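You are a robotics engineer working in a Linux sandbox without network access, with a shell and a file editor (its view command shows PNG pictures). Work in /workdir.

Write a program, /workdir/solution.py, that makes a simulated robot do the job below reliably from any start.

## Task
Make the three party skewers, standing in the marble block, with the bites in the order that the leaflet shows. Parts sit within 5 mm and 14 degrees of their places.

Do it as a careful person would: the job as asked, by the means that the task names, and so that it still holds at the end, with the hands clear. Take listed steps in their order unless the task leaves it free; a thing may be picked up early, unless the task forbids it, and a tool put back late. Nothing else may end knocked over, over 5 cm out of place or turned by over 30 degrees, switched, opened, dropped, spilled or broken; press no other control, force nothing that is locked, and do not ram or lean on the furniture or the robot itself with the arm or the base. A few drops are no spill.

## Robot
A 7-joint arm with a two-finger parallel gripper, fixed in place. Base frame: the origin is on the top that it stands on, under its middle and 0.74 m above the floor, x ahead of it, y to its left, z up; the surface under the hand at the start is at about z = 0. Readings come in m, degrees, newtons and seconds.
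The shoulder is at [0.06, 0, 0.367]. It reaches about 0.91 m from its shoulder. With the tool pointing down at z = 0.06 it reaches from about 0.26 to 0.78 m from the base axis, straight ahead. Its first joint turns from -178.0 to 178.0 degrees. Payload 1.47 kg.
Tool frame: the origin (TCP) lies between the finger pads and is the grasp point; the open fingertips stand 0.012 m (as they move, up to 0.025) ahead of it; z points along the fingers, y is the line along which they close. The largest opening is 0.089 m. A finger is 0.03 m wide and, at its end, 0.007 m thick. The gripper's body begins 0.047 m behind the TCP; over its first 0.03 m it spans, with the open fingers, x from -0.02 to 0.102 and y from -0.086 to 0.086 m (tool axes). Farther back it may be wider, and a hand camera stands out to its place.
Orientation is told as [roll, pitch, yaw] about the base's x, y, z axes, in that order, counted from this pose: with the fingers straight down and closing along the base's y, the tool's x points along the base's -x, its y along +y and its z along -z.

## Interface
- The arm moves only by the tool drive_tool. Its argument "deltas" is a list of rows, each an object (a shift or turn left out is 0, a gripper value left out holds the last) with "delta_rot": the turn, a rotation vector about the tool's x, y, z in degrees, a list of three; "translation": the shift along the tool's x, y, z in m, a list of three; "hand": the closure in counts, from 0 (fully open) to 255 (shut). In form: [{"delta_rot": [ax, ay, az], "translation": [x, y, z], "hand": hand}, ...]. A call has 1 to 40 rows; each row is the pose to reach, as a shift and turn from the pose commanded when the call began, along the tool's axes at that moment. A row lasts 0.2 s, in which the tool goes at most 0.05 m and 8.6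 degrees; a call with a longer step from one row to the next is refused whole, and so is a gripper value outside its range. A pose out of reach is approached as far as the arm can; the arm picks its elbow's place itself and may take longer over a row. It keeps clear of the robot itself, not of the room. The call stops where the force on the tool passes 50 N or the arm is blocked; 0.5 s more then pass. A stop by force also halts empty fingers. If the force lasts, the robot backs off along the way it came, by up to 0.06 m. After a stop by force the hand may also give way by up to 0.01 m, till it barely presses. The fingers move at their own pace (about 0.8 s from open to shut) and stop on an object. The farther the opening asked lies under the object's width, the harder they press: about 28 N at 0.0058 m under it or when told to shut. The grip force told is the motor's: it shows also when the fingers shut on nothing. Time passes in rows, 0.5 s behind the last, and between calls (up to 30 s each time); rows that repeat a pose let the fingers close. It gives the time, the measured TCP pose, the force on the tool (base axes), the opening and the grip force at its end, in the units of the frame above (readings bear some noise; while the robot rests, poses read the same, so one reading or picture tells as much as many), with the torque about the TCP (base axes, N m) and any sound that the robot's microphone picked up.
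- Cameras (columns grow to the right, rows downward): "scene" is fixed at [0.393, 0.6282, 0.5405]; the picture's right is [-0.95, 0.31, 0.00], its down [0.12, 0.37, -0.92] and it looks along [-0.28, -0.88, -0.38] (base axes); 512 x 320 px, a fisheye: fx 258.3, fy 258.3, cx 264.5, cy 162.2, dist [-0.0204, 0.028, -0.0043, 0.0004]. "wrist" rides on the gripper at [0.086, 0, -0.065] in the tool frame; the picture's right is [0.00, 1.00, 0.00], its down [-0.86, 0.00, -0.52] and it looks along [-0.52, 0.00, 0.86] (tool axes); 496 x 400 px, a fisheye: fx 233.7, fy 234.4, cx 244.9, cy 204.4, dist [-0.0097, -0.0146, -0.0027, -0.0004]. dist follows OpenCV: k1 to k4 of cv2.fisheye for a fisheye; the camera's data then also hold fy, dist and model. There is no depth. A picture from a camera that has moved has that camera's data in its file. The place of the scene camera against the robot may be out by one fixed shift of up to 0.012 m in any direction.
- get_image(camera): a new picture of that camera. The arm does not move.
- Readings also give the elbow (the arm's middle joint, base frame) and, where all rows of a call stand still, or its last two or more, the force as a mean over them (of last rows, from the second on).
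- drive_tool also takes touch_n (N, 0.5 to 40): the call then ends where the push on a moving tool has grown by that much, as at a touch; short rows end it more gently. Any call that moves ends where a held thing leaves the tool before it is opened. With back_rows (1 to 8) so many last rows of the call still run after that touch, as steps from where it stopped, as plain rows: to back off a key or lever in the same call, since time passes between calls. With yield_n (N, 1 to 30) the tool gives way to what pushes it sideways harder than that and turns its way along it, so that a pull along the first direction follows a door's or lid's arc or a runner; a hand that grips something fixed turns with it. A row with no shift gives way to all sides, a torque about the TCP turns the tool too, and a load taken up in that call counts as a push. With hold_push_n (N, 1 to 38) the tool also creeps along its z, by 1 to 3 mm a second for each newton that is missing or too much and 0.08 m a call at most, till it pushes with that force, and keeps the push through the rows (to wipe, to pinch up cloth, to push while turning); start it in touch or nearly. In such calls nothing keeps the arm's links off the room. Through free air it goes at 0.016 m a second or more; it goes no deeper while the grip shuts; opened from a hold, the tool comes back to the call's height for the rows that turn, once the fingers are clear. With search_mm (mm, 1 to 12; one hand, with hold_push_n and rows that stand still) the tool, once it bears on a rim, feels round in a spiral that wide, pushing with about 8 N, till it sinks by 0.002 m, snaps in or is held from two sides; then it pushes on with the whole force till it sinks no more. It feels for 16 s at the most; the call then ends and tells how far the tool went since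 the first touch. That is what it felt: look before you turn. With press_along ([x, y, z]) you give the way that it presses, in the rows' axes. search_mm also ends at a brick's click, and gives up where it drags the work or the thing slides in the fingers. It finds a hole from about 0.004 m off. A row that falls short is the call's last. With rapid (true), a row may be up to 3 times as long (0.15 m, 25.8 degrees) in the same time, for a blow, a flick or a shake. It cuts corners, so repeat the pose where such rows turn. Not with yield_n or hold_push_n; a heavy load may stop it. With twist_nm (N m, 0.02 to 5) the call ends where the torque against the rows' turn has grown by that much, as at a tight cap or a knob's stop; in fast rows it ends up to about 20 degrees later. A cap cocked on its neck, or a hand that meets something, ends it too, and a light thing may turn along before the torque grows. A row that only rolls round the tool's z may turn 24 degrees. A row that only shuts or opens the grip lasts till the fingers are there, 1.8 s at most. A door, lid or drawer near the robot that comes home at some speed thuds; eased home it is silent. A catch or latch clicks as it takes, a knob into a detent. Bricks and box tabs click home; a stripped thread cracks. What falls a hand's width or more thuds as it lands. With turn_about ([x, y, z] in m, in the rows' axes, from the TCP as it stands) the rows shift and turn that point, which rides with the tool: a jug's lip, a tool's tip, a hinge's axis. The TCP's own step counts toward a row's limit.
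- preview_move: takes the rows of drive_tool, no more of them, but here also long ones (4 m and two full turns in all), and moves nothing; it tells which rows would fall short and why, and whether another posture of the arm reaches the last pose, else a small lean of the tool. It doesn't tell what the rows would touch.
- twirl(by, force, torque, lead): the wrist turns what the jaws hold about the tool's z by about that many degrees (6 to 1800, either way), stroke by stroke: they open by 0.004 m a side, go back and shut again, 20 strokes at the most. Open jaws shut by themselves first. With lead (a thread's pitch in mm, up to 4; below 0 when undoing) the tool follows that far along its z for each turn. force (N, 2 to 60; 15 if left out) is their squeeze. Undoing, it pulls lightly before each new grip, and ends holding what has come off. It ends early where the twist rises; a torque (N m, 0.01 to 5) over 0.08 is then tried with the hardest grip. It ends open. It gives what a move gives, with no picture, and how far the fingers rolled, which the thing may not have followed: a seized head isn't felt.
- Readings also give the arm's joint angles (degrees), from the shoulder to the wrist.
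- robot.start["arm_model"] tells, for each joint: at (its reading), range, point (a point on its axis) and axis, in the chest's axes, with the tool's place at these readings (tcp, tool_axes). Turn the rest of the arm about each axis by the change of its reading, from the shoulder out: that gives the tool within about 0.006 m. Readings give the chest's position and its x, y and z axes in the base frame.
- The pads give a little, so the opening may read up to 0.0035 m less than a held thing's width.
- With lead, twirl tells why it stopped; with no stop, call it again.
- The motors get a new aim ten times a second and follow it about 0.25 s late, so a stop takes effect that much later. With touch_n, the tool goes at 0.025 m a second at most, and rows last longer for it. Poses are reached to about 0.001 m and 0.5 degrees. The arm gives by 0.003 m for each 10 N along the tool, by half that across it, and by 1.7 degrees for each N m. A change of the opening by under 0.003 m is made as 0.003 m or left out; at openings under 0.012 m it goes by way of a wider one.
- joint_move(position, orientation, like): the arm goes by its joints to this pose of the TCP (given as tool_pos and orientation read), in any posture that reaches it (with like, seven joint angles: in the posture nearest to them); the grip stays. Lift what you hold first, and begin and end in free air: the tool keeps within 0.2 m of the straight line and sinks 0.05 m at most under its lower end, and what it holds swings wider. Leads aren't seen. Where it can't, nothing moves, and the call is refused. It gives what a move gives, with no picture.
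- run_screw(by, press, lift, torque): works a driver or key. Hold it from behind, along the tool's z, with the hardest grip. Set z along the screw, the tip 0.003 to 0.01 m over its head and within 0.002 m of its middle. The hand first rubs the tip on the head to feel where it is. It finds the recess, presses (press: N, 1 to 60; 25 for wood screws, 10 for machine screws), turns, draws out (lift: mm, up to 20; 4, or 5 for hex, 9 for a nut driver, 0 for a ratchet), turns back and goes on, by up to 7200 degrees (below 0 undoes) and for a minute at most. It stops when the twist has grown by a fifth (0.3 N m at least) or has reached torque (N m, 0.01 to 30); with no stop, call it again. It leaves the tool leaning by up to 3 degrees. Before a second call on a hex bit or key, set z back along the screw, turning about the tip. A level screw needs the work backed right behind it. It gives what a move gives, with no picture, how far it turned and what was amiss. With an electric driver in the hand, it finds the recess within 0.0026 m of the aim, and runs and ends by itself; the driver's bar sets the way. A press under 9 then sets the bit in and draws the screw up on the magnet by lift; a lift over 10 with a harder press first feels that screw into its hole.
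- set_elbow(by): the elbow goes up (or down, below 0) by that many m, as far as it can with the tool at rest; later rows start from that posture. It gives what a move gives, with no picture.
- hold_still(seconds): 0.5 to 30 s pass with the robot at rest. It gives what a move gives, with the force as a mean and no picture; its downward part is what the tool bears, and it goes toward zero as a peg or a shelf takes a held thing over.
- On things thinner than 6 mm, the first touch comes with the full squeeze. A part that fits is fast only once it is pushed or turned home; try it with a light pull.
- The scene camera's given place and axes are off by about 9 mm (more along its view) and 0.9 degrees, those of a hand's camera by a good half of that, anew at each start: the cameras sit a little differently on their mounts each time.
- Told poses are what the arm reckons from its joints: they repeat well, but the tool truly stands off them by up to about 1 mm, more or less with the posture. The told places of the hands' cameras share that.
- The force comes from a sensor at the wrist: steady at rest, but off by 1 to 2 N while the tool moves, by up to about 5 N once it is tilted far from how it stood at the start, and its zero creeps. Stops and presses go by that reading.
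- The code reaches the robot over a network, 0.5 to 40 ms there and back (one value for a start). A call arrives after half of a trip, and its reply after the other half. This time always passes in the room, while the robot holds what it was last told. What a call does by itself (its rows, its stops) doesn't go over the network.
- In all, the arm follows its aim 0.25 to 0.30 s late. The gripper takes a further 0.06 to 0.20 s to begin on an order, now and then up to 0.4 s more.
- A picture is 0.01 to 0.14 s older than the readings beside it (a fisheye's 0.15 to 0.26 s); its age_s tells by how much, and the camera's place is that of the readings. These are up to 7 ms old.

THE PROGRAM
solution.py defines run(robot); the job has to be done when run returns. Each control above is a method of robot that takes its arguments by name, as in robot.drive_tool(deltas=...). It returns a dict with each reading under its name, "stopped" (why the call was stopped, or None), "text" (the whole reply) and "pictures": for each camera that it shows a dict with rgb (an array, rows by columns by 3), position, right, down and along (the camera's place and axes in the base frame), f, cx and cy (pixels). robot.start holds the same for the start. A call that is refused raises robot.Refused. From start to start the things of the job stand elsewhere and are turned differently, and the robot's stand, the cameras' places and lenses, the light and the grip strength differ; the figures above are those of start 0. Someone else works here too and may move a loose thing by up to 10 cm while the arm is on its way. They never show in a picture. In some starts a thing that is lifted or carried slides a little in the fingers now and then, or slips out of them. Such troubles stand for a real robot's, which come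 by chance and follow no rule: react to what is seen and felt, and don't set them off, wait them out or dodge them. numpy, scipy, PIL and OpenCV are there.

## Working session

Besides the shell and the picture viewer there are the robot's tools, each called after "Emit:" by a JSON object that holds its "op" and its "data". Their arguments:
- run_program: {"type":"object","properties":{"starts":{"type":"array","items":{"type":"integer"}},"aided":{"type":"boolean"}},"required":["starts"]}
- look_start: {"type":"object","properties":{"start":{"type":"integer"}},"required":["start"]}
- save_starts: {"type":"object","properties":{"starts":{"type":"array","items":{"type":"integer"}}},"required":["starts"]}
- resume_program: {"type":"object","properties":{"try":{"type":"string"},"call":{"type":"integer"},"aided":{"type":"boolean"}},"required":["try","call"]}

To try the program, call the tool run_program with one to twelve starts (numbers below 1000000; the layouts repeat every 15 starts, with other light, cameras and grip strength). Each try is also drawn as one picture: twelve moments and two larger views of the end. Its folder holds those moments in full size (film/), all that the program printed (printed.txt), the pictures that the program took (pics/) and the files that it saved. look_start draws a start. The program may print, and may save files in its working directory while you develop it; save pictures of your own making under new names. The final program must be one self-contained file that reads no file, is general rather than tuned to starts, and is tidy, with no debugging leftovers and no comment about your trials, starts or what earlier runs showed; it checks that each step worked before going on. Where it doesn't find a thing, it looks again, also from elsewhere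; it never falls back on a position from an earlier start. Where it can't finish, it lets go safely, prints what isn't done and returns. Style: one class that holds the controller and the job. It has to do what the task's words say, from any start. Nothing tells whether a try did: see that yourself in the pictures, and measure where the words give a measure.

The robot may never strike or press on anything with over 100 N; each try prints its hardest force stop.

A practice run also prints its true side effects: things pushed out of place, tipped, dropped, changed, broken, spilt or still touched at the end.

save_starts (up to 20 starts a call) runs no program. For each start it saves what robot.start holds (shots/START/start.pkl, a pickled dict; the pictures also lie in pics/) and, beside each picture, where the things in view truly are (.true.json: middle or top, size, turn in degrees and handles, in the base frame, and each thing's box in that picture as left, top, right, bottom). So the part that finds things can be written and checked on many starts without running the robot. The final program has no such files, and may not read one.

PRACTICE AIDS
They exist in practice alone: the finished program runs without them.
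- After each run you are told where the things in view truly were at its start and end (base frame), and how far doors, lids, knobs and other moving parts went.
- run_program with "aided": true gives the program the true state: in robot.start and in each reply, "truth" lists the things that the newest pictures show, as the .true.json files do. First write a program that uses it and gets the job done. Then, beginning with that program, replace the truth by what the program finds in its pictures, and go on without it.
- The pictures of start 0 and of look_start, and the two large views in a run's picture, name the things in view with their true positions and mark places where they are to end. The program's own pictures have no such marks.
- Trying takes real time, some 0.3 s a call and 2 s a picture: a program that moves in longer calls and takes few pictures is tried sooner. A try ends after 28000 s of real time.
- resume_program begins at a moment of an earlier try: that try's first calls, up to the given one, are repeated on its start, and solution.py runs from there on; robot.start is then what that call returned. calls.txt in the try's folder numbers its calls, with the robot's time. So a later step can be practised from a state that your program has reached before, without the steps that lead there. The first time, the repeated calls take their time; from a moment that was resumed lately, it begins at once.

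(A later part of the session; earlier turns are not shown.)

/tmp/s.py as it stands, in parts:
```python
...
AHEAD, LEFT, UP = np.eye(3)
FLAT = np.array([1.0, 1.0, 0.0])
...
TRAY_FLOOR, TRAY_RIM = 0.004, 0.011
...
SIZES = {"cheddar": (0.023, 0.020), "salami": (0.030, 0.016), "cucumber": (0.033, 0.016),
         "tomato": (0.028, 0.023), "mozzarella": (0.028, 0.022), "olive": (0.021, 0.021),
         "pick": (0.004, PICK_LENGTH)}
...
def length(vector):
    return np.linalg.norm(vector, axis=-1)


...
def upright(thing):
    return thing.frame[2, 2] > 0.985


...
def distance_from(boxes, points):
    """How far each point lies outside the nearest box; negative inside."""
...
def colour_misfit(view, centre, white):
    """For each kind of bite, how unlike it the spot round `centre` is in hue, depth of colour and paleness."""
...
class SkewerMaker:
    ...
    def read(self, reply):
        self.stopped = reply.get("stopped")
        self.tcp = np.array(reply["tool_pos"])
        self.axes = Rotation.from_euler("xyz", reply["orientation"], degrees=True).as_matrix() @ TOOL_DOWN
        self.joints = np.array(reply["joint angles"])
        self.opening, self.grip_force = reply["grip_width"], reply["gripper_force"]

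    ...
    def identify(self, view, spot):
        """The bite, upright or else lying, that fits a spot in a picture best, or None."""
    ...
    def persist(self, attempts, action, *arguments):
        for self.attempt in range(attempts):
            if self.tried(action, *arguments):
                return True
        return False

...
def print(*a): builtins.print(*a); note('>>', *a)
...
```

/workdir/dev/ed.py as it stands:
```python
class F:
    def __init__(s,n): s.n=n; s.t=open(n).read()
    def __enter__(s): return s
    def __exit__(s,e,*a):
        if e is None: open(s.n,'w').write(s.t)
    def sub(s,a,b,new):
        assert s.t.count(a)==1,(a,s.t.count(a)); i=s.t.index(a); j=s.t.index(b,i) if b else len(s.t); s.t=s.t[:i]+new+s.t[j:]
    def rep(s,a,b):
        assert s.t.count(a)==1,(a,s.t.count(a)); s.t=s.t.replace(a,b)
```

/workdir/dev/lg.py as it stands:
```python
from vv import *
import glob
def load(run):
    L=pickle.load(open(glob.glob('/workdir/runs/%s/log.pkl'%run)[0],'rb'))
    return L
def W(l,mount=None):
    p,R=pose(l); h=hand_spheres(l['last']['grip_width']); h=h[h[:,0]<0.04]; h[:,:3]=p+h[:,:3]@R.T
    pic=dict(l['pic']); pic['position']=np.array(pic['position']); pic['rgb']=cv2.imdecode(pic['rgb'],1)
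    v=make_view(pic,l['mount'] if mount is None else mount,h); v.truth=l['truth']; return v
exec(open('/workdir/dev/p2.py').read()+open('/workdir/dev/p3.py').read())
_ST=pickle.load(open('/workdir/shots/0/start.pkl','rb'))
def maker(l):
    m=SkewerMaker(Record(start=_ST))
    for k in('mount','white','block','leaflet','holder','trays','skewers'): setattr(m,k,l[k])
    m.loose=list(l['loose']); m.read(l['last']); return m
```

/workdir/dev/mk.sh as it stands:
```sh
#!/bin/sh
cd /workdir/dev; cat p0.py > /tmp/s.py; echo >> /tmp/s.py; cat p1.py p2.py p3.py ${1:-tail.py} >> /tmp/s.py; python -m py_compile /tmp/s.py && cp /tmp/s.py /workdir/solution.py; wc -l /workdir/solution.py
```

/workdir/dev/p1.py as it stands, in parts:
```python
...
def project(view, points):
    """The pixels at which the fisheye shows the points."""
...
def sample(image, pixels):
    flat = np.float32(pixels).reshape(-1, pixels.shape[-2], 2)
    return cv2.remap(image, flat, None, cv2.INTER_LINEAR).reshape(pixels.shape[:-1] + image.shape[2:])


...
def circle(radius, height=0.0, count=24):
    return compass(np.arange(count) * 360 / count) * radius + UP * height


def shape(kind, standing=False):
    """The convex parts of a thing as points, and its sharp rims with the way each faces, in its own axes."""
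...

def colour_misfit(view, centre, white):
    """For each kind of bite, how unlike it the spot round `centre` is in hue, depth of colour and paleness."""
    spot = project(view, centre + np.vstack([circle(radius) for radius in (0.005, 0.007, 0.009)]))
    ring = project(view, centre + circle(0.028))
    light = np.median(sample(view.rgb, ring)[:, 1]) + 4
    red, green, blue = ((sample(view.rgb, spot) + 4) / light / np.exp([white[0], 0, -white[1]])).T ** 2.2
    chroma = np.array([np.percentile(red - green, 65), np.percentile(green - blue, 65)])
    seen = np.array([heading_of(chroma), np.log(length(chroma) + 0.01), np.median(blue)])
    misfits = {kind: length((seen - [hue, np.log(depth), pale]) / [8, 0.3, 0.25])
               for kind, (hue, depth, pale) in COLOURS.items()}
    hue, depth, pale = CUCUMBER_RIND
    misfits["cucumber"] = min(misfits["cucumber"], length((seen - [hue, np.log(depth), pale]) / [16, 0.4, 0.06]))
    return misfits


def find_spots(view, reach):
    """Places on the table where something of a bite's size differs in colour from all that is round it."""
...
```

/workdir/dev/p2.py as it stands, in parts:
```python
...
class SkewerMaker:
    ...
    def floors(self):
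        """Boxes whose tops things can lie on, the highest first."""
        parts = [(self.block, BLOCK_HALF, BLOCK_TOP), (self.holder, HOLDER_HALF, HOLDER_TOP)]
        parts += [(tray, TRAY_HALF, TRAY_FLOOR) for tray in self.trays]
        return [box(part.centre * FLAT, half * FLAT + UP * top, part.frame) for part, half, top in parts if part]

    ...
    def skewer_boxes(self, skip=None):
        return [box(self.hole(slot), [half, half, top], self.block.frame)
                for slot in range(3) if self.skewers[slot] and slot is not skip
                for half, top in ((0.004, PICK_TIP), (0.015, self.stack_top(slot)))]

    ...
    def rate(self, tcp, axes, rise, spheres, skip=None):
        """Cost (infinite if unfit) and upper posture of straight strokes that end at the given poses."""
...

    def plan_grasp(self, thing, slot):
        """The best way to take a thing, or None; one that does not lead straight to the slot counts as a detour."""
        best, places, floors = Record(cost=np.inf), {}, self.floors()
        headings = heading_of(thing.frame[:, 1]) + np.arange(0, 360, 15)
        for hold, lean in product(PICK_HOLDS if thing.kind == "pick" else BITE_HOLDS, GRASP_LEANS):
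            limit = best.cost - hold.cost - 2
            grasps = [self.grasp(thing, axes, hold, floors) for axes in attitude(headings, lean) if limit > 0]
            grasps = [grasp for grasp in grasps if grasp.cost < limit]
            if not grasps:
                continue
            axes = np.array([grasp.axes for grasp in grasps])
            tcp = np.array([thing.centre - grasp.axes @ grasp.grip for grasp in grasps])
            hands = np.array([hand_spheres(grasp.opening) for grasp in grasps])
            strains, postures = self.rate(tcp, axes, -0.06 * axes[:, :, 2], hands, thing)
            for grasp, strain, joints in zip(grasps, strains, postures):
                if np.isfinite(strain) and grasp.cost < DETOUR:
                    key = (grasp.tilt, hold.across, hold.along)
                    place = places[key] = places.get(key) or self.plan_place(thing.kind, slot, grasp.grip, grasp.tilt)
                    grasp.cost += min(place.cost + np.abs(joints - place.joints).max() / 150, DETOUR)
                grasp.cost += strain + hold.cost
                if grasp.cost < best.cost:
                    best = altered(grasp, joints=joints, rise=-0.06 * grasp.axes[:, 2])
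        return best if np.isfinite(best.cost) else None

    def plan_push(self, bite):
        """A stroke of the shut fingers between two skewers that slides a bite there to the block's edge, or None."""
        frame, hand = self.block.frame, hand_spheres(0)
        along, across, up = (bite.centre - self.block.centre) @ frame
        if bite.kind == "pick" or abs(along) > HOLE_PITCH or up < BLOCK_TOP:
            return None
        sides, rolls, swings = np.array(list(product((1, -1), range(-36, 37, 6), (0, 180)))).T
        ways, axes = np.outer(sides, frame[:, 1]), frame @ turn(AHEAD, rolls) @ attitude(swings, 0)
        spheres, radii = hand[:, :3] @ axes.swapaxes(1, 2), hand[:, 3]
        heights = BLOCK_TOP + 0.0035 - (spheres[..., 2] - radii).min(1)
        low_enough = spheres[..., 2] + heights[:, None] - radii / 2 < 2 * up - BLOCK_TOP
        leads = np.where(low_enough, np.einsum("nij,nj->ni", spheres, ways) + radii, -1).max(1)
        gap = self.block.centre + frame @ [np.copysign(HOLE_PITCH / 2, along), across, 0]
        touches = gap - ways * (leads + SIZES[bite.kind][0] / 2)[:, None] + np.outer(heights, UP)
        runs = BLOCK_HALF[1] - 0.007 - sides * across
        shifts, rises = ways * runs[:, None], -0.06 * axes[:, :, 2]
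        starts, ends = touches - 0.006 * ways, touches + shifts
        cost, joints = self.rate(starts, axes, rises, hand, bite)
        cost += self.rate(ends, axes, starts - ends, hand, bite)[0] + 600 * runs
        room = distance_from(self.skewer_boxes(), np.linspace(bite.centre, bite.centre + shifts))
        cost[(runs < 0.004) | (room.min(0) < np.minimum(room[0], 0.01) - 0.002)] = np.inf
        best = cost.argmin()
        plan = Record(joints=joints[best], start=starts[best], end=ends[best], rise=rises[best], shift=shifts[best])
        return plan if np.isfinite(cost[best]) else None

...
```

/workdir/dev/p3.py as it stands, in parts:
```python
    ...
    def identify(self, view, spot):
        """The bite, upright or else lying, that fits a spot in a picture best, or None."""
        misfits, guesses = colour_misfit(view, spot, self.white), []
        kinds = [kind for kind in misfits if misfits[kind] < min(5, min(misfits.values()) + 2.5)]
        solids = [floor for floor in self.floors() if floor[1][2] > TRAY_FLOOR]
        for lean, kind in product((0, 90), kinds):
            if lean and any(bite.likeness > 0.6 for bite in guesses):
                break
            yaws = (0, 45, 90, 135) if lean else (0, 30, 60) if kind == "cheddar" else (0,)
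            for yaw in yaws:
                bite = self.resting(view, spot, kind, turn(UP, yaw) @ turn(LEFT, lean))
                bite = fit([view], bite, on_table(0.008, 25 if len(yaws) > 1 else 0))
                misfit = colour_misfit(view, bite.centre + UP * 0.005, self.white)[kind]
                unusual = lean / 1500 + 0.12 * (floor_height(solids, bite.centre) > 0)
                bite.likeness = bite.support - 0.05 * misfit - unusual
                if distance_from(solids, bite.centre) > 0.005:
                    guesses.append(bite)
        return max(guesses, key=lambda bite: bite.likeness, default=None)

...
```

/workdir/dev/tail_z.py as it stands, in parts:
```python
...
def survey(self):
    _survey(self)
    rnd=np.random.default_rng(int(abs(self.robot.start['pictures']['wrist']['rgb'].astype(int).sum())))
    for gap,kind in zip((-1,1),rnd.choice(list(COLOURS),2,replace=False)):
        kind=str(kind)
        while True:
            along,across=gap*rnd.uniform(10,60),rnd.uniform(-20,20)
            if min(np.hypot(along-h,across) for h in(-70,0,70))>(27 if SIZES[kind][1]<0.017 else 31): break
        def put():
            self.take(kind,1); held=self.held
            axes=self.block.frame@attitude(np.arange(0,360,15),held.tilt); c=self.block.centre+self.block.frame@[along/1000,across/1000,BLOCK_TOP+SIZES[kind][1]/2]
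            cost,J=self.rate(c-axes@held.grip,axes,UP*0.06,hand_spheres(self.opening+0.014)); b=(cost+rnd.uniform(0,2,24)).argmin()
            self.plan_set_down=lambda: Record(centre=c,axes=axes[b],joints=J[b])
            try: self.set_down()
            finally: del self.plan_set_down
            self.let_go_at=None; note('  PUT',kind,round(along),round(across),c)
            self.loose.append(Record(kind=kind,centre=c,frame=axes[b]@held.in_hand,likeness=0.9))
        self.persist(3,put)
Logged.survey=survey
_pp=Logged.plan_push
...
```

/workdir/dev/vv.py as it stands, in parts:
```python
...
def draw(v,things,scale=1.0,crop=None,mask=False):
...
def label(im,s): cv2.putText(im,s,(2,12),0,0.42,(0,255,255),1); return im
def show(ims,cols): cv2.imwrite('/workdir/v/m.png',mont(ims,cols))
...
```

```bash
cd /workdir/runs; for s in 1 4 8 13; do echo == $s; grep -n "PUT\|PUSH\|ONBLOCK\|Setback\|!! [0-9]" 045_start$s/out.txt | grep -v "left the tool" | sed 's/  */ /g; s/array//g' | cut -c1-200 | grep -v "\] \[\] " | head -60; done; tail -n 32 045_start1/out.txt | head -14 | cut -c1-200
```

```text
== 1
46: PUT olive -45 18 [ 0.3059 -0.0979 0.0425]
60: PUT mozzarella 33 -8 [ 0.26 -0.1656 0.043 ]
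132:>> Setback: the cucumber is not where it was
== 4
45: PUT cucumber -29 -13 [ 0.4328 -0.0269 0.04 ]
58: PUT cheddar 33 -2 [ 0.4618 -0.0832 0.042 ]
112:>> Setback: the pick is not in the fingers
140: ONBLOCK cucumber [-30.9 -13. 40. ]
150:>> Setback: the cucumber is not in the fingers
160:>> Setback: the cucumber is not on its seat
205: ONBLOCK cheddar [32.3 -1.1 42. ]
232:>> Setback: the cheddar is not on its seat
== 8
47: PUT cheddar -37 19 [0.3184 0.1724 0.042 ]
59: PUT salami 40 6 [0.2748 0.108 0.04 ]
141: ONBLOCK salami [38. 4.2 40. ]
143: PUSH salami [38. 4.2 40. ] (([ -0. , -34.7, 0. ]), 'rise', ([-0. , 35.3, 48.5]))
148:>> Setback: the salami lay too close to the skewers
152: ONBLOCK salami [ 39.8 -28.6 40. ]
170: ONBLOCK cheddar [-38.1 18.9 42. ]
172: PUSH cheddar [-38.1 18.9 42. ] (([-0. , 11.6, 0. ]), 'rise', ([ 0., 30., 52.]))
178:>> Setback: the cheddar lay too close to the skewers
182: ONBLOCK cheddar [-38. 19. 42.]
184: PUSH cheddar [-38. 19. 42.] (([-0. , 11.5, 0. ]), 'rise', ([ 0., 30., 52.]))
190:>> Setback: the cheddar lay too close to the skewers
194: ONBLOCK cheddar [-37.9 18.6 42. ]
196: PUSH cheddar [-37.9 18.6 42. ] (([-0. , 11.9, 0. ]), 'rise', ([ 0., 30., 52.]))
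202:>> Setback: the cheddar lay too close to the skewers
230: ONBLOCK cheddar [-37.5 18.9 42. ]
232: PUSH cheddar [-37.5 18.9 42. ] (([-0. , 11.6, 0. ]), 'rise', ([-0., 30., 52.]))
239:>> Setback: the cheddar lay too close to the skewers
243: ONBLOCK cheddar [-37.5 19. 42. ]
245: PUSH cheddar [-37.5 19. 42. ] (([-0. , 11.5, 0. ]), 'rise', ([-0. , 35.3, 48.5]))
250:>> Setback: the cheddar lay too close to the skewers
254:>> Setback: the cheddar is not where it was
261: ONBLOCK cheddar [-36.7 32.1 42. ]
== 13
43: PUT cucumber -43 -20 [0.2278 0.4021 0.04 ]
55: PUT salami 27 -10 [0.2417 0.3324 0.04 ]
119: ONBLOCK cucumber [-44.1 -19.2 40. ]
128:>> Setback: the cucumber is not in the fingers
138:>> Setback: the cucumber is not on its seat
172: ONBLOCK salami [26.8 -9.5 40. ]
174: PUSH salami [26.8 -9.5 40. ] (([ -0., -21., 0.]), 'rise', ([ 0., 30., 52.]))
179:>> Setback: the salami lay too close to the skewers
183: ONBLOCK salami [ 27.1 -28.4 40. ]
STEP mozzarella 0 0
  look 58 inspect_bite call 253 t 399.9 J [ -48.  -10.    0.  160.   15.   42. -150.]
Traceback (most recent call last):
  File "solution.py", line 1713, in run
    try: m.work()
         ~~~~~~^^
  File "solution.py", line 1637, in work
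    if len(self.skewers[slot]) == layer and not self.persist(ATTEMPTS, self.advance, orders[slot][layer], slot):
                                                ~~~~~~~~~~~~^^^^^^^^^^^^^^^^^^^^^^^^^^^^^^^^^^^^^^^^^^^^^^^^^^^
  File "solution.py", line 1627, in persist
    if self.tried(action, *arguments):
       ~~~~~~~~~~^^^^^^^^^^^^^^^^^^^^
  File "solution.py", line 1586, in tried
    action(*arguments)
```

```bash
cd /workdir/runs; sed -n '168,182p;243,262p' 045_start8/out.txt | sed 's/  */ /g; s/array//g' | cut -c1-220; echo; sed -n '205,245p' 045_start4/out.txt | sed 's/  */ /g; s/array//g' | cut -c1-200; cat ../dev/pm.py; grep -n "" 045_start8/calls.txt | sed -n '255,275p'
```

```text
 look 50 inspect_bite call 227 t 350.9 J [ 25. 6. -6. 144. 25. 50. -151.]
 inspected 1 cheddar [0.3185 0.174 0.042 ] like 0.59 sup 0.83 lean 0 err [0.5 1. 0. ] 0 shade 0.97
 ONBLOCK cheddar [-38.1 18.9 42. ]
 plan cheddar [0.3185 0.174 0.042 ] None
 PUSH cheddar [-38.1 18.9 42. ] (([-0. , 11.6, 0. ]), 'rise', ([ 0., 30., 52.]))
 grip 0 0.0 20.8
 look 51 push_clear call 231 t 359.6 J [ 18. 14. 2. 142. 26. 50. -68.]
 fit confirm cheddar 2 sup 0.81 shift [ 0.1 -0.1 0. ] err [0.7 0.9 0. ] 0
 fit confirm cheddar 1 sup 0.81 shift [ 0.3 -0.1 0. ] err [0.9 0.8 0. ] 0
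 !! 232 362.6 stopped in row 12: the force on the tool changed by [-30.1, 0.0, -113.8] [-0.04, 0.11, 0.08] [] [0.3061, 0.1768, 0.0729] [0.7, -0.3, 2.0] 0.0 20.6
>> Setback: the cheddar lay too close to the skewers
STEP cheddar 2 1
 look 52 inspect_bite call 239 t 370.9 J [ 19. 6. -0. 144. 24. 50. -150.]
 inspected 1 cheddar [0.3185 0.1738 0.042 ] like 0.59 sup 0.84 lean 0 err [0.5 0.8 0. ] 0 shade 0.99
 ONBLOCK cheddar [-38. 19. 42.]
 ONBLOCK cheddar [-37.5 19. 42. ]
 plan cheddar [0.3185 0.1742 0.042 ] None
 PUSH cheddar [-37.5 19. 42. ] (([-0. , 11.5, 0. ]), 'rise', ([-0. , 35.3, 48.5]))
 grip 0 0.0 22.8
 look 66 push_clear call 307 t 499.9 J [ 19. 17. 0. 138. 29. 56. 110.]
 fit confirm cheddar 2 sup 0.79 shift [-0.3 -0.4 0. ] err [0.2 0.8 0. ] 0
 fit confirm cheddar 1 sup 0.77 shift [-0.1 -0.2 0. ] err [0.1 0.7 0. ] 0
>> Setback: the cheddar lay too close to the skewers
STEP cheddar 2 5
 look 67 inspect_bite call 317 t 515.4 J [ 27. -4. 3. 157. 1. 27. 30.]
 inspected None cheddar [0.3287 0.1692 0.042 ] like 0.61 sup 0.84 lean 0 err [-1.3 1.2 0. ] 0
>> Setback: the cheddar is not where it was
STEP cheddar 2 6
 look 68 sightings call 322 t 520.4 J [ 22. -2. 4. 156. 0. 26. 56.]
 look 69 sightings call 325 t 528.4 J [ 7. 12. 3. 136. 22. 57. -156.]
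 new cheddar [0.3301 0.1685 0.042 ] like 0.57 sup 0.80 lean 0 err [0.1 0.5 0. ] 0
 look 70 inspect_bite call 328 t 534.1 J [ 4. 7. 2. 147. 42. 51. -148.]
 inspected 1 cheddar [0.3301 0.1682 0.042 ] like 0.56 sup 0.81 lean 0 err [0.1 0.2 0. ] 0 shade 0.99
 ONBLOCK cheddar [-36.7 32.1 42. ]
 plan cheddar [0.3301 0.1682 0.042 ] (-20, 'lean -20', ([-7. , 0. , 24.3]), 43.9)

 ONBLOCK cheddar [32.3 -1.1 42. ]
 plan cheddar [ 0.4619 -0.0823 0.042 ] (60, 'lean 60', ([-7. , 0. , 22.5]), 34.1)
 look 63 take call 282 t 418.7 J [ -39. 56. 3. 85. 30. 92. -156.]
 fit confirm cheddar 2 sup 0.71 shift [-0.3 -0.9 0. ] err [ 0.6 -0.2 0. ] 0
 fit confirm cheddar 1 sup 0.65 shift [-0.1 -0. 0. ] err [ 0.6 -0.2 0. ] 0
 look 64 take call 285 t 423.1 J [ -37. 54. 5. 95. 32. 83. -158.]
 fit confirm cheddar 3 sup 0.74 shift [-0.1 -0. 0. ] err [ 0.6 -0.2 0. ] 0
 fit confirm cheddar 1 sup 0.78 shift [-0.1 -0. 0. ] err [ 0.5 -0.3 0. ] 0
 grip 0.0205 0.0228 7.9
 hole [ 0.474 -0.1183 0. ] block [ 0.4537 -0.0511 -0. ] -73.25 grip [-7.4 0. 22.8]
 look 65 hover call 291 t 436.0 J [ -1. 52. -4. 71. -18. 114. 160.]
 look 66 find_block_again call 295 t 440.1 J [ -3. 2. 1. 124. -11. 71. 153.]
 look 67 find_block_again call 299 t 446.5 J [-12. 11. -1. 130. 0. 39. 5.]
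 look 68 find_block_again call 303 t 452.2 J [-14. 1. -4. 143. -0. 36. 110.]
 fit find_block_again block 3 sup 0.44 shift [ 0.7 -0.4 0. ] err [1.7 0.2 0. ] 0
 look 69 hover call 307 t 457.6 J [ -6. 56. -2. 64. -22. 116. 156.]
 !! 309 462.2 stopped in row 13: the force on the tool changed by [0.0, 60.2, 17.3] [0.03, -0.08, -0.1] [] [0.5005, -0.1513, 0.1286] [-1.4, -0.8, 0.1] 0.0228 8.1
 feel cheddar depth 45.2 probes 1
 look 70 place call 311 t 463.3 J [ -5. 63. -3. 63. -20. 110. 158.]
 look 71 sees_in_place call 317 t 470.3 J [-28. 6. -4. 137. 26. 36. 80.]
 fit sees_in_place cheddar 1 sup 0.18 shift [-2.6 -2.7 -2.5] err [ 59.8 109.5 43.5] 90
 look 72 sees_in_place call 320 t 472.3 J [-28. 6. -4. 137. 26. 36. 80.]
 fit sees_in_place cheddar 1 sup 0.18 shift [-2.5 -2.6 -2.8] err [ 59.9 109.6 43.2] 90
 look 73 sees_in_place call 324 t 477.6 J [-10. 19. 1. 117. -16. 53. -45.]
 fit sees_in_place cheddar 1 sup 0.28 shift [ 3.3 1.2 -3.4] err [ 65.7 113.4 42.6] 90
 look 74 sees_in_place call 327 t 479.5 J [-10. 19. 1. 117. -16. 53. -45.]
 fit sees_in_place cheddar 1 sup 0.28 shift [ 3.4 1.6 -3. ] err [ 65.8 113.8 43. ] 90
>> Setback: the cheddar is not on its seat
STEP cheddar 2 1
 look 75 sightings call 332 t 484.3 J [-20. -2. -1. 145. 21. 19. -39.]
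 look 76 sightings call 335 t 490.2 J [-20. -17. -0. 157. 31. 31. -76.]
 doubt cheddar [ 0.4353 -0.265 0.0115] like 0.23 sup 0.36 lean 90 err [11.3 3. -0.5] 90
 look 77 inspect_bite call 338 t 498.2 J [ -50. 26. 3. 122. 33. 46. -133.]
 look 78 inspect_bite call 342 t 503.3 J [ -25. 17. -13. 149. -20. -1. -146.]
 look 79 inspect_bite call 345 t 508.9 J [-50. 32. 0. 116. 29. 49. 38.]
 look 80 inspect_bite call 348 t 511.9 J [-47. 39. 1. 102. 15. 61. 24.]
 look 81 inspect_bite call 351 t 514.9 J [-25. 38. -2. 104. -16. 59. -26.]
 inspected 5 cheddar [ 0.4257 -0.268 0.0114] like 0.59 sup 0.68 lean 89 err [ 1.7 0. -0.6] 90 shade 2.28
 look 82 inspect_bite call 355 t 520.2 J [-54. 16. 15. 157. -3. -16. -8.]
 look 83 inspect_bite call 360 t 527.4 J [-28. 18. -7. 143. -43. 11. -96.]
 look 84 inspect_bite call 364 t 532.9 J [-50. 33. 0. 114. 27. 50. 36.]
import glob,json,cv2,sys,numpy as np
run,a,b=sys.argv[1],int(sys.argv[2]),int(sys.argv[3]); cols=int(sys.argv[4]) if len(sys.argv)>4 else 4
F=sorted(glob.glob('/workdir/runs/%s/pics/*wrist.png'%run))[a:b]; ims=[]; w=1488//cols; h=w*400//496
for k,f in enumerate(F,a):
    im=cv2.resize(cv2.imread(f),(w,h)); j=json.load(open(f[:-4]+'.json'))
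    cv2.putText(im,'%d #%s z=%.3f'%(k,f.split('/')[-1][:3],j['position'][2]),(4,16),0,0.5,(0,255,255),1); ims.append(im)
while len(ims)%cols: ims.append(ims[0]*0)
cv2.imwrite('/tmp/pm.png',np.vstack([np.hstack(ims[i:i+cols]) for i in range(0,len(ims),cols)]))
255:255 403.4 s get_image
256:256 406.5 s drive_tool
257:257 407.8 s drive_tool
258:258 408.9 s drive_tool
259:259 410.7 s drive_tool
260:260 411.8 s drive_tool
261:261 413.3 s joint_move
262:262 414.3 s hold_still
263:263 414.3 s get_image
264:264 418.0 s joint_move
265:265 419.0 s hold_still
266:266 419.0 s get_image
267:267 421.9 s joint_move
268:268 424.4 s joint_move
269:269 425.4 s hold_still
270:270 425.4 s get_image
271:271 428.0 s joint_move
272:272 430.4 s joint_move
273:273 431.4 s hold_still
274:274 431.4 s get_image
275:275 434.4 s joint_move
```

```bash
cd /workdir/dev; cat > t_s.py <<'EOF'
from lg import *
L=load(sys.argv[1]); ims=[]
for i in eval(sys.argv[2]):
    v=W(L[i]); im=np.uint8(v.rgb[:,:,::-1]).copy(); ims.append(label(im,'%d %s'%(i,L[i]['tag'])))
    print(i,L[i]['tag'],[(t['name'][:8],np.round(t['centre'],4).tolist(),t.get('tilt')) for t in v.truth if (len(sys.argv)>4 and any(n in t['name'] for n in sys.argv[4].split(',')))])
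show(ims,int(sys.argv[3]))
EOF
python t_s.py 045_start4 "[64,65,69,70,71,73]" 3 cheddar,pick; python - <<'EOF'
import sys; sys.argv=['','045_start1']
exec(open('/workdir/dev/lg.py').read())
L=load('045_start1'); l=L[-1]; v=W(l); m=maker(l)
b=[t for t in m.loose if t.kind=='mozzarella' and t.centre[2]>0.03][0]
print(b.centre,colour_misfit(v,b.centre,m.white)); print(m.identify(v,b.centre))
cv2.imwrite('/workdir/v/n.png',draw(v,[b],4,150))
EOF
```

```text
64 take [('party pi', [0.473, -0.119, 0.078], 0), ('party pi', [0.452, -0.052, 0.078], 0), ('cheddar ', [0.182, 0.12, 0.014], 0), ('party pi', [0.432, 0.015, 0.078], 0), ('cheddar ', [0.461, -0.083, 0.042], 0)]
65 hover [('party pi', [0.485, -0.156, 0.078], 0), ('party pi', [0.464, -0.089, 0.078], 0), ('cheddar ', [0.182, 0.12, 0.014], 0), ('party pi', [0.443, -0.022, 0.078], 0), ('cheddar ', [0.463, -0.122, 0.183], 29)]
69 hover [('party pi', [0.485, -0.156, 0.078], 0), ('party pi', [0.464, -0.089, 0.078], 0), ('cheddar ', [0.182, 0.12, 0.014], 0), ('party pi', [0.443, -0.022, 0.078], 0), ('cheddar ', [0.475, -0.159, 0.182], 29)]
70 place [('party pi', [0.488, -0.155, 0.078], 4), ('party pi', [0.464, -0.089, 0.078], 0), ('cheddar ', [0.182, 0.12, 0.014], 0), ('party pi', [0.443, -0.022, 0.078], 0), ('cheddar ', [0.475, -0.16, 0.111], 29)]
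71 sees_in_place [('party pi', [0.486, -0.156, 0.078], 1), ('party pi', [0.464, -0.089, 0.078], 0), ('cheddar ', [0.182, 0.12, 0.014], 0), ('party pi', [0.443, -0.022, 0.078], 0), ('cheddar ', [0.424, -0.268, 0.012], 90)]
73 sees_in_place [('party pi', [0.486, -0.156, 0.078], 1), ('party pi', [0.464, -0.089, 0.078], 0), ('cheddar ', [0.182, 0.12, 0.014], 0), ('party pi', [0.443, -0.022, 0.078], 0), ('cheddar ', [0.424, -0.268, 0.012], 90)]
[ 0.26 -0.17  0.04] {'cheddar': np.float64(12.75728687631873), 'salami': np.float64(13.105740929419655), 'cucumber': np.float64(12.161723193624452), 'tomato': np.float64(13.31369995924148), 'mozzarella': np.float64(7.7989502491506215), 'olive': np.float64(13.437136270011733)}
None
```

View /workdir/v/m.png

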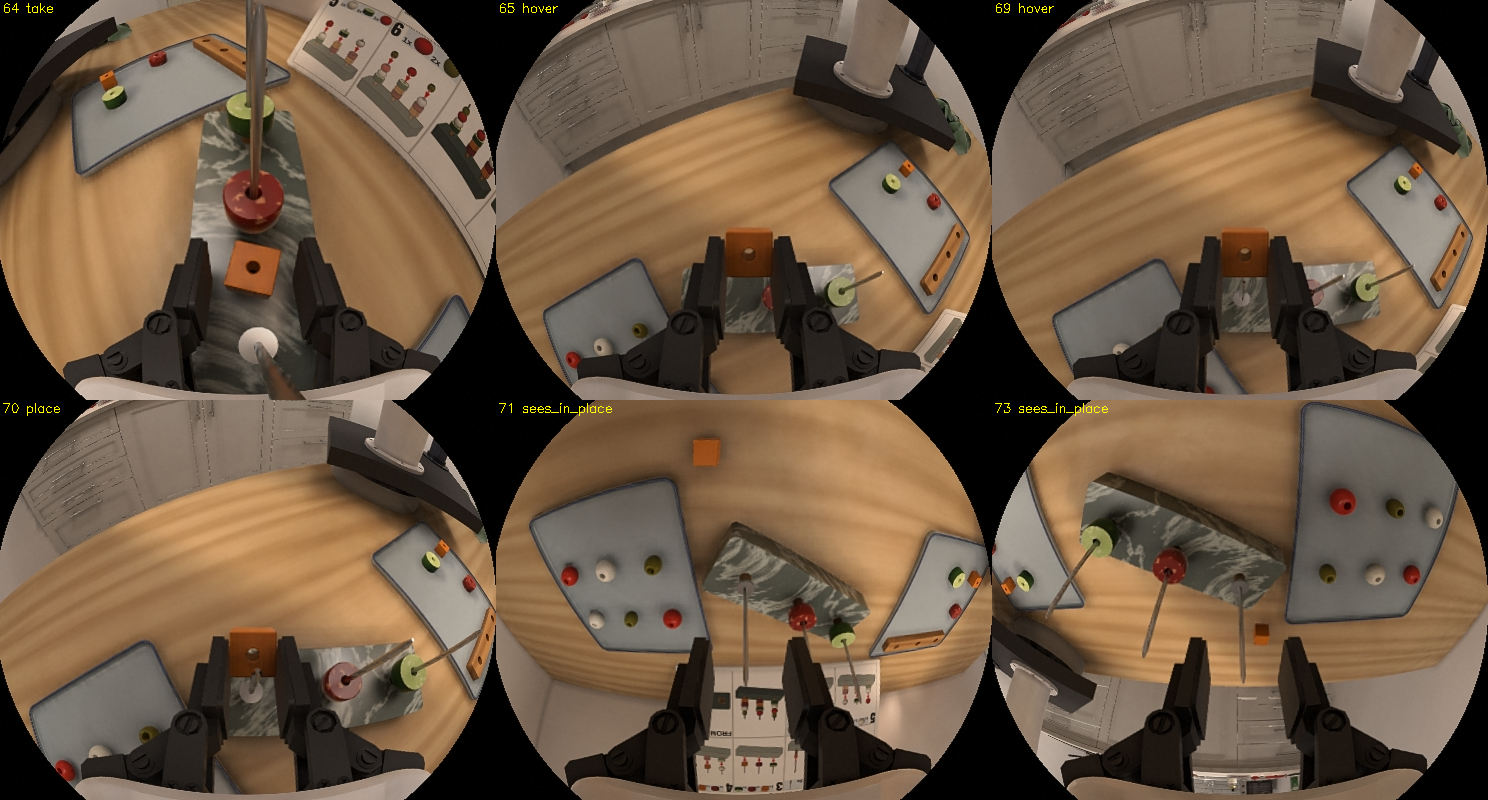

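View /workdir/v/n.png

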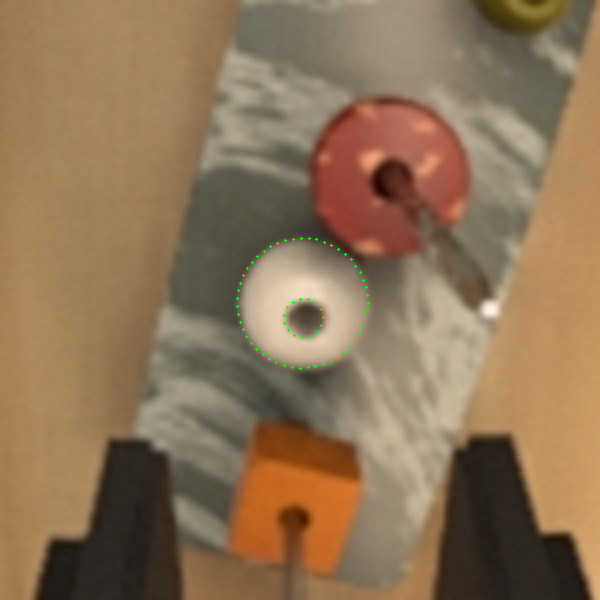

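```bash
cd /workdir/dev; python - <<'EOF'
from ed import F
with F('p1.py') as f:
    f.rep('''def colour_misfit(view, centre, white):
    """For each kind of bite, how unlike it the spot round `centre` is in hue, depth of colour and paleness."""
    spot = project(view, centre + np.vstack([circle(radius) for radius in (0.005, 0.007, 0.009)]))
    ring = project(view, centre + circle(0.028))
''','''def colour_misfit(view, centre, white, dark):
    """For each kind of bite, how unlike it the spot round `centre` is in hue, depth of colour and paleness.

    The light is judged by the nearest ground that is not on the boxes `dark`.
    """
    spot = project(view, centre + np.vstack([circle(radius) for radius in (0.005, 0.007, 0.009)]))
    ring = centre + np.vstack([circle(radius) for radius in (0.028, 0.05, 0.07)])
    ring = project(view, ring[distance_from(dark, ring * FLAT) > 0.008][:24])
''')
with F('p3.py') as f:
    f.rep('''        misfits, guesses = colour_misfit(view, spot, self.white), []
        kinds = [kind for kind in misfits if misfits[kind] < min(5, min(misfits.values()) + 2.5)]
        solids = [floor for floor in self.floors() if floor[1][2] > TRAY_FLOOR]
''','''        solids = [floor for floor in self.floors() if floor[1][2] > TRAY_FLOOR]
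        misfits, guesses = colour_misfit(view, spot, self.white, solids), []
        kinds = [kind for kind in misfits if misfits[kind] < min(5, min(misfits.values()) + 2.5)]
''')
    f.rep("colour_misfit(view, bite.centre + UP * 0.005, self.white)[kind]","colour_misfit(view, bite.centre + UP * 0.005, self.white, solids)[kind]")
with F('p2.py') as f:
    f.rep('''    def plan_grasp(self, thing, slot):''','''    def snags(self, thing, shifts, room):
        """Whether each of these shifts brings a thing nearer to a skewer than `room`, and nearer than it is now."""
        gaps = distance_from(self.skewer_boxes(), np.linspace(thing.centre, thing.centre + shifts))
        return gaps.min(0) < np.minimum(gaps[0], room) - 0.002

    def plan_grasp(self, thing, slot):''')
    f.rep('''            strains, postures = self.rate(tcp, axes, -0.06 * axes[:, :, 2], hands, thing)
''','''            strains, postures = self.rate(tcp, axes, -0.06 * axes[:, :, 2], hands, thing)
            strains[self.snags(thing, -0.06 * axes[:, :, 2], SIZES[thing.kind][0] / 2 + 0.004)] = np.inf
''')
    f.rep('''        touches = gap - ways * (leads + SIZES[bite.kind][0] / 2)[:, None] + np.outer(heights, UP)
''','''        depth = np.ptp(np.vstack(shape(bite.kind)[0]) @ bite.frame.T @ frame[:, 1])
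        touches = gap - ways * (leads + depth / 2)[:, None] + np.outer(heights, UP)
''')
    f.rep('''        room = distance_from(self.skewer_boxes(), np.linspace(bite.centre, bite.centre + shifts))
        cost[(runs < 0.004) | (room.min(0) < np.minimum(room[0], 0.01) - 0.002)] = np.inf
''','''        cost[(runs < 0.004) | self.snags(bite, shifts, 0.01)] = np.inf
''')
    f.rep("touches - 0.006 * ways","touches - 0.008 * ways")
EOF
cat > t_s2.py <<'EOF'
from lg import *
NM={'cheddar cube':'cheddar','salami chunk':'salami','cucumber chunk':'cucumber','pierced tomato':'tomato','mozzarella pearl':'mozzarella','queen olive':'olive'}
for run in sys.argv[1:]:
    L=load(run)
    for i,l in enumerate(L):
        if l['tag'] not in('inspect_bite','sightings','take_stock') or l['holder'] is None: continue
        v=None
        for t in l['truth']:
            if t['name'] in NM and 0.036<t['centre'][2]<0.05:
                v=v or W(l); m=maker(l); c=np.array(t['centre']); k=NM[t['name']]
                if sample(v.free,project(v,c[None]))[0]<0.5 or distance_from(m.skewer_boxes(),np.linspace(c,v.eye,80)).min()<0.003: continue
                solids=m.floors()[:2]
                a,b=colour_misfit(v,c+UP*0.005,m.white,[]),colour_misfit(v,c+UP*0.005,m.white,solids)
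                spots=find_spots(v,0.25); sight=(c-v.eye); on=v.eye+sight*(0.016-v.eye[2])/sight[2]; d=length(spots-on); f=m.identify(v,spots[d.argmin()]) if d.min()<0.015 else None
                print(run,i,l['tag'],k,'d=%.2f old %.1f new %.1f best %s'%(length(sight),a[k],b[k],min(b,key=b.get)),'spot %.0f'%(d.min()*1000),f and (f.kind,round(f.likeness,2),upright(f),round(1000*length(f.centre-c),1)))
EOF
python t_s2.py 045_start1 045_start4 045_start8 045_start13 | sed 's/np.float64//g; s/np.True_/T/; s/np.False_/F/' | head -90; python t_s.py 045_start8 "[50,51,67]" 3 cheddar | cut -c1-150
```

```text
045_start1 39 sightings mozzarella d=0.37 old 4.0 new 0.7 best mozzarella spot 3 ('mozzarella', (0.61), T, (2.5))
045_start1 46 inspect_bite mozzarella d=0.29 old 44.9 new 0.4 best mozzarella spot 33 None
045_start1 58 inspect_bite mozzarella d=0.20 old 5.9 new 2.5 best mozzarella spot 36 None
045_start1 58 inspect_bite olive d=0.20 old 1.4 new 1.1 best olive spot 2 ('olive', (0.6), T, (0.6))
045_start4 40 inspect_bite cucumber d=0.19 old 0.6 new 0.6 best cucumber spot 0 ('cucumber', (0.67), T, (1.6))
045_start4 48 sightings cheddar d=0.19 old 1.0 new 1.1 best cheddar spot 2 ('cheddar', (0.66), T, (0.8))
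045_start4 49 inspect_bite cheddar d=0.19 old 2.2 new 1.7 best cheddar spot 5 ('cheddar', (0.57), T, (1.0))
045_start4 50 inspect_bite cheddar d=0.19 old 2.2 new 1.8 best cheddar spot 4 ('cheddar', (0.56), T, (1.0))
045_start4 62 inspect_bite cheddar d=0.19 old 2.9 new 1.6 best cheddar spot 2 ('cheddar', (0.62), T, (1.1))
045_start8 42 inspect_bite salami d=0.20 old 3.1 new 4.1 best tomato spot 3 ('salami', (0.42), T, (1.3))
045_start8 42 inspect_bite cheddar d=0.21 old 4.5 new 3.9 best cheddar spot 11 ('cheddar', (0.5), T, (0.5))
045_start8 44 inspect_bite salami d=0.20 old 1.5 new 3.3 best tomato spot 4 ('tomato', (0.44), T, (4.2))
045_start8 44 inspect_bite cheddar d=0.22 old 3.9 new 0.7 best cheddar spot 4 ('cheddar', (0.64), T, (1.1))
045_start8 50 inspect_bite cheddar d=0.20 old 2.6 new 1.9 best cheddar spot 2 ('cheddar', (0.62), T, (1.1))
045_start8 52 inspect_bite cheddar d=0.20 old 2.7 new 2.2 best cheddar spot 1 ('cheddar', (0.61), T, (0.9))
045_start8 54 inspect_bite cheddar d=0.20 old 2.5 new 2.2 best cheddar spot 1 ('cheddar', (0.61), T, (0.9))
045_start8 59 take_stock cheddar d=0.40 old 6.3 new 0.9 best cheddar spot 81 None
045_start8 62 sightings cheddar d=0.28 old 2.2 new 0.9 best cheddar spot 2 ('cheddar', (0.62), T, (1.2))
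045_start8 63 inspect_bite cheddar d=0.20 old 2.1 new 0.7 best cheddar spot 3 ('cheddar', (0.68), T, (1.3))
045_start8 65 inspect_bite cheddar d=0.20 old 2.7 new 2.0 best cheddar spot 1 ('cheddar', (0.62), T, (1.2))
045_start8 67 inspect_bite cheddar d=0.20 old 6.0 new 3.2 best cheddar spot 1 ('cheddar', (0.56), T, (0.5))
045_start8 68 sightings cheddar d=0.20 old 6.4 new 5.8 best cheddar spot 0 ('cheddar', (0.43), T, (0.6))
045_start8 69 sightings cheddar d=0.20 old 2.2 new 1.4 best cheddar spot 1 ('cheddar', (0.61), T, (0.5))
045_start8 70 inspect_bite cheddar d=0.20 old 2.7 new 1.5 best cheddar spot 1 ('cheddar', (0.61), T, (0.3))
045_start13 15 inspect_bite cucumber d=0.23 old 4.0 new 1.2 best cucumber spot 9 ('cucumber', (0.55), T, (1.4))
045_start13 36 inspect_bite cucumber d=0.20 old 2.7 new 2.1 best cucumber spot 3 ('cucumber', (0.57), T, (0.7))
045_start13 44 sightings salami d=0.20 old 1.6 new 0.8 best salami spot 2 ('salami', (0.64), T, (1.4))
045_start13 45 inspect_bite salami d=0.31 old 5.3 new 5.3 best mozzarella spot 104 None
045_start13 46 inspect_bite salami d=0.31 old 2.3 new 1.8 best tomato spot 325 None
045_start13 60 inspect_bite salami d=0.20 old 0.4 new 0.9 best salami spot 2 ('salami', (0.57), T, (1.2))
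045_start13 62 inspect_bite salami d=0.20 old 1.5 new 2.1 best tomato spot 5 ('salami', (0.49), T, (0.9))
50 inspect_bite [('cheddar ', [0.192, 0.482, 0.014], 0), ('cheddar ', [0.318, 0.173, 0.042], 0)]
51 push_clear [('cheddar ', [0.192, 0.482, 0.014], 0), ('cheddar ', [0.318, 0.173, 0.042], 0)]
67 inspect_bite [('cheddar ', [0.192, 0.482, 0.014], 0), ('cheddar ', [0.33, 0.168, 0.042], 0)]
```

```bash
cd /workdir/dev; python - <<'EOF'
from ed import F
with F('tail_z.py') as f:
    f.rep("likeness=0.9))\n        self.persist(3,put)\n","likeness=0.9,support=0.9))\n        self.persist(3,put)\n    self.loose=[t for t in self.loose if t.kind=='pick' or t.centre[2]<0.035]\n")
    f.rep("along,across=gap*rnd.uniform(10,60),rnd.uniform(-20,20)","along,across=gap*rnd.uniform(10,60),rnd.uniform(-17,17)")
EOF
./mk.sh tail_z.py
```

```text
1770 /workdir/solution.py
```

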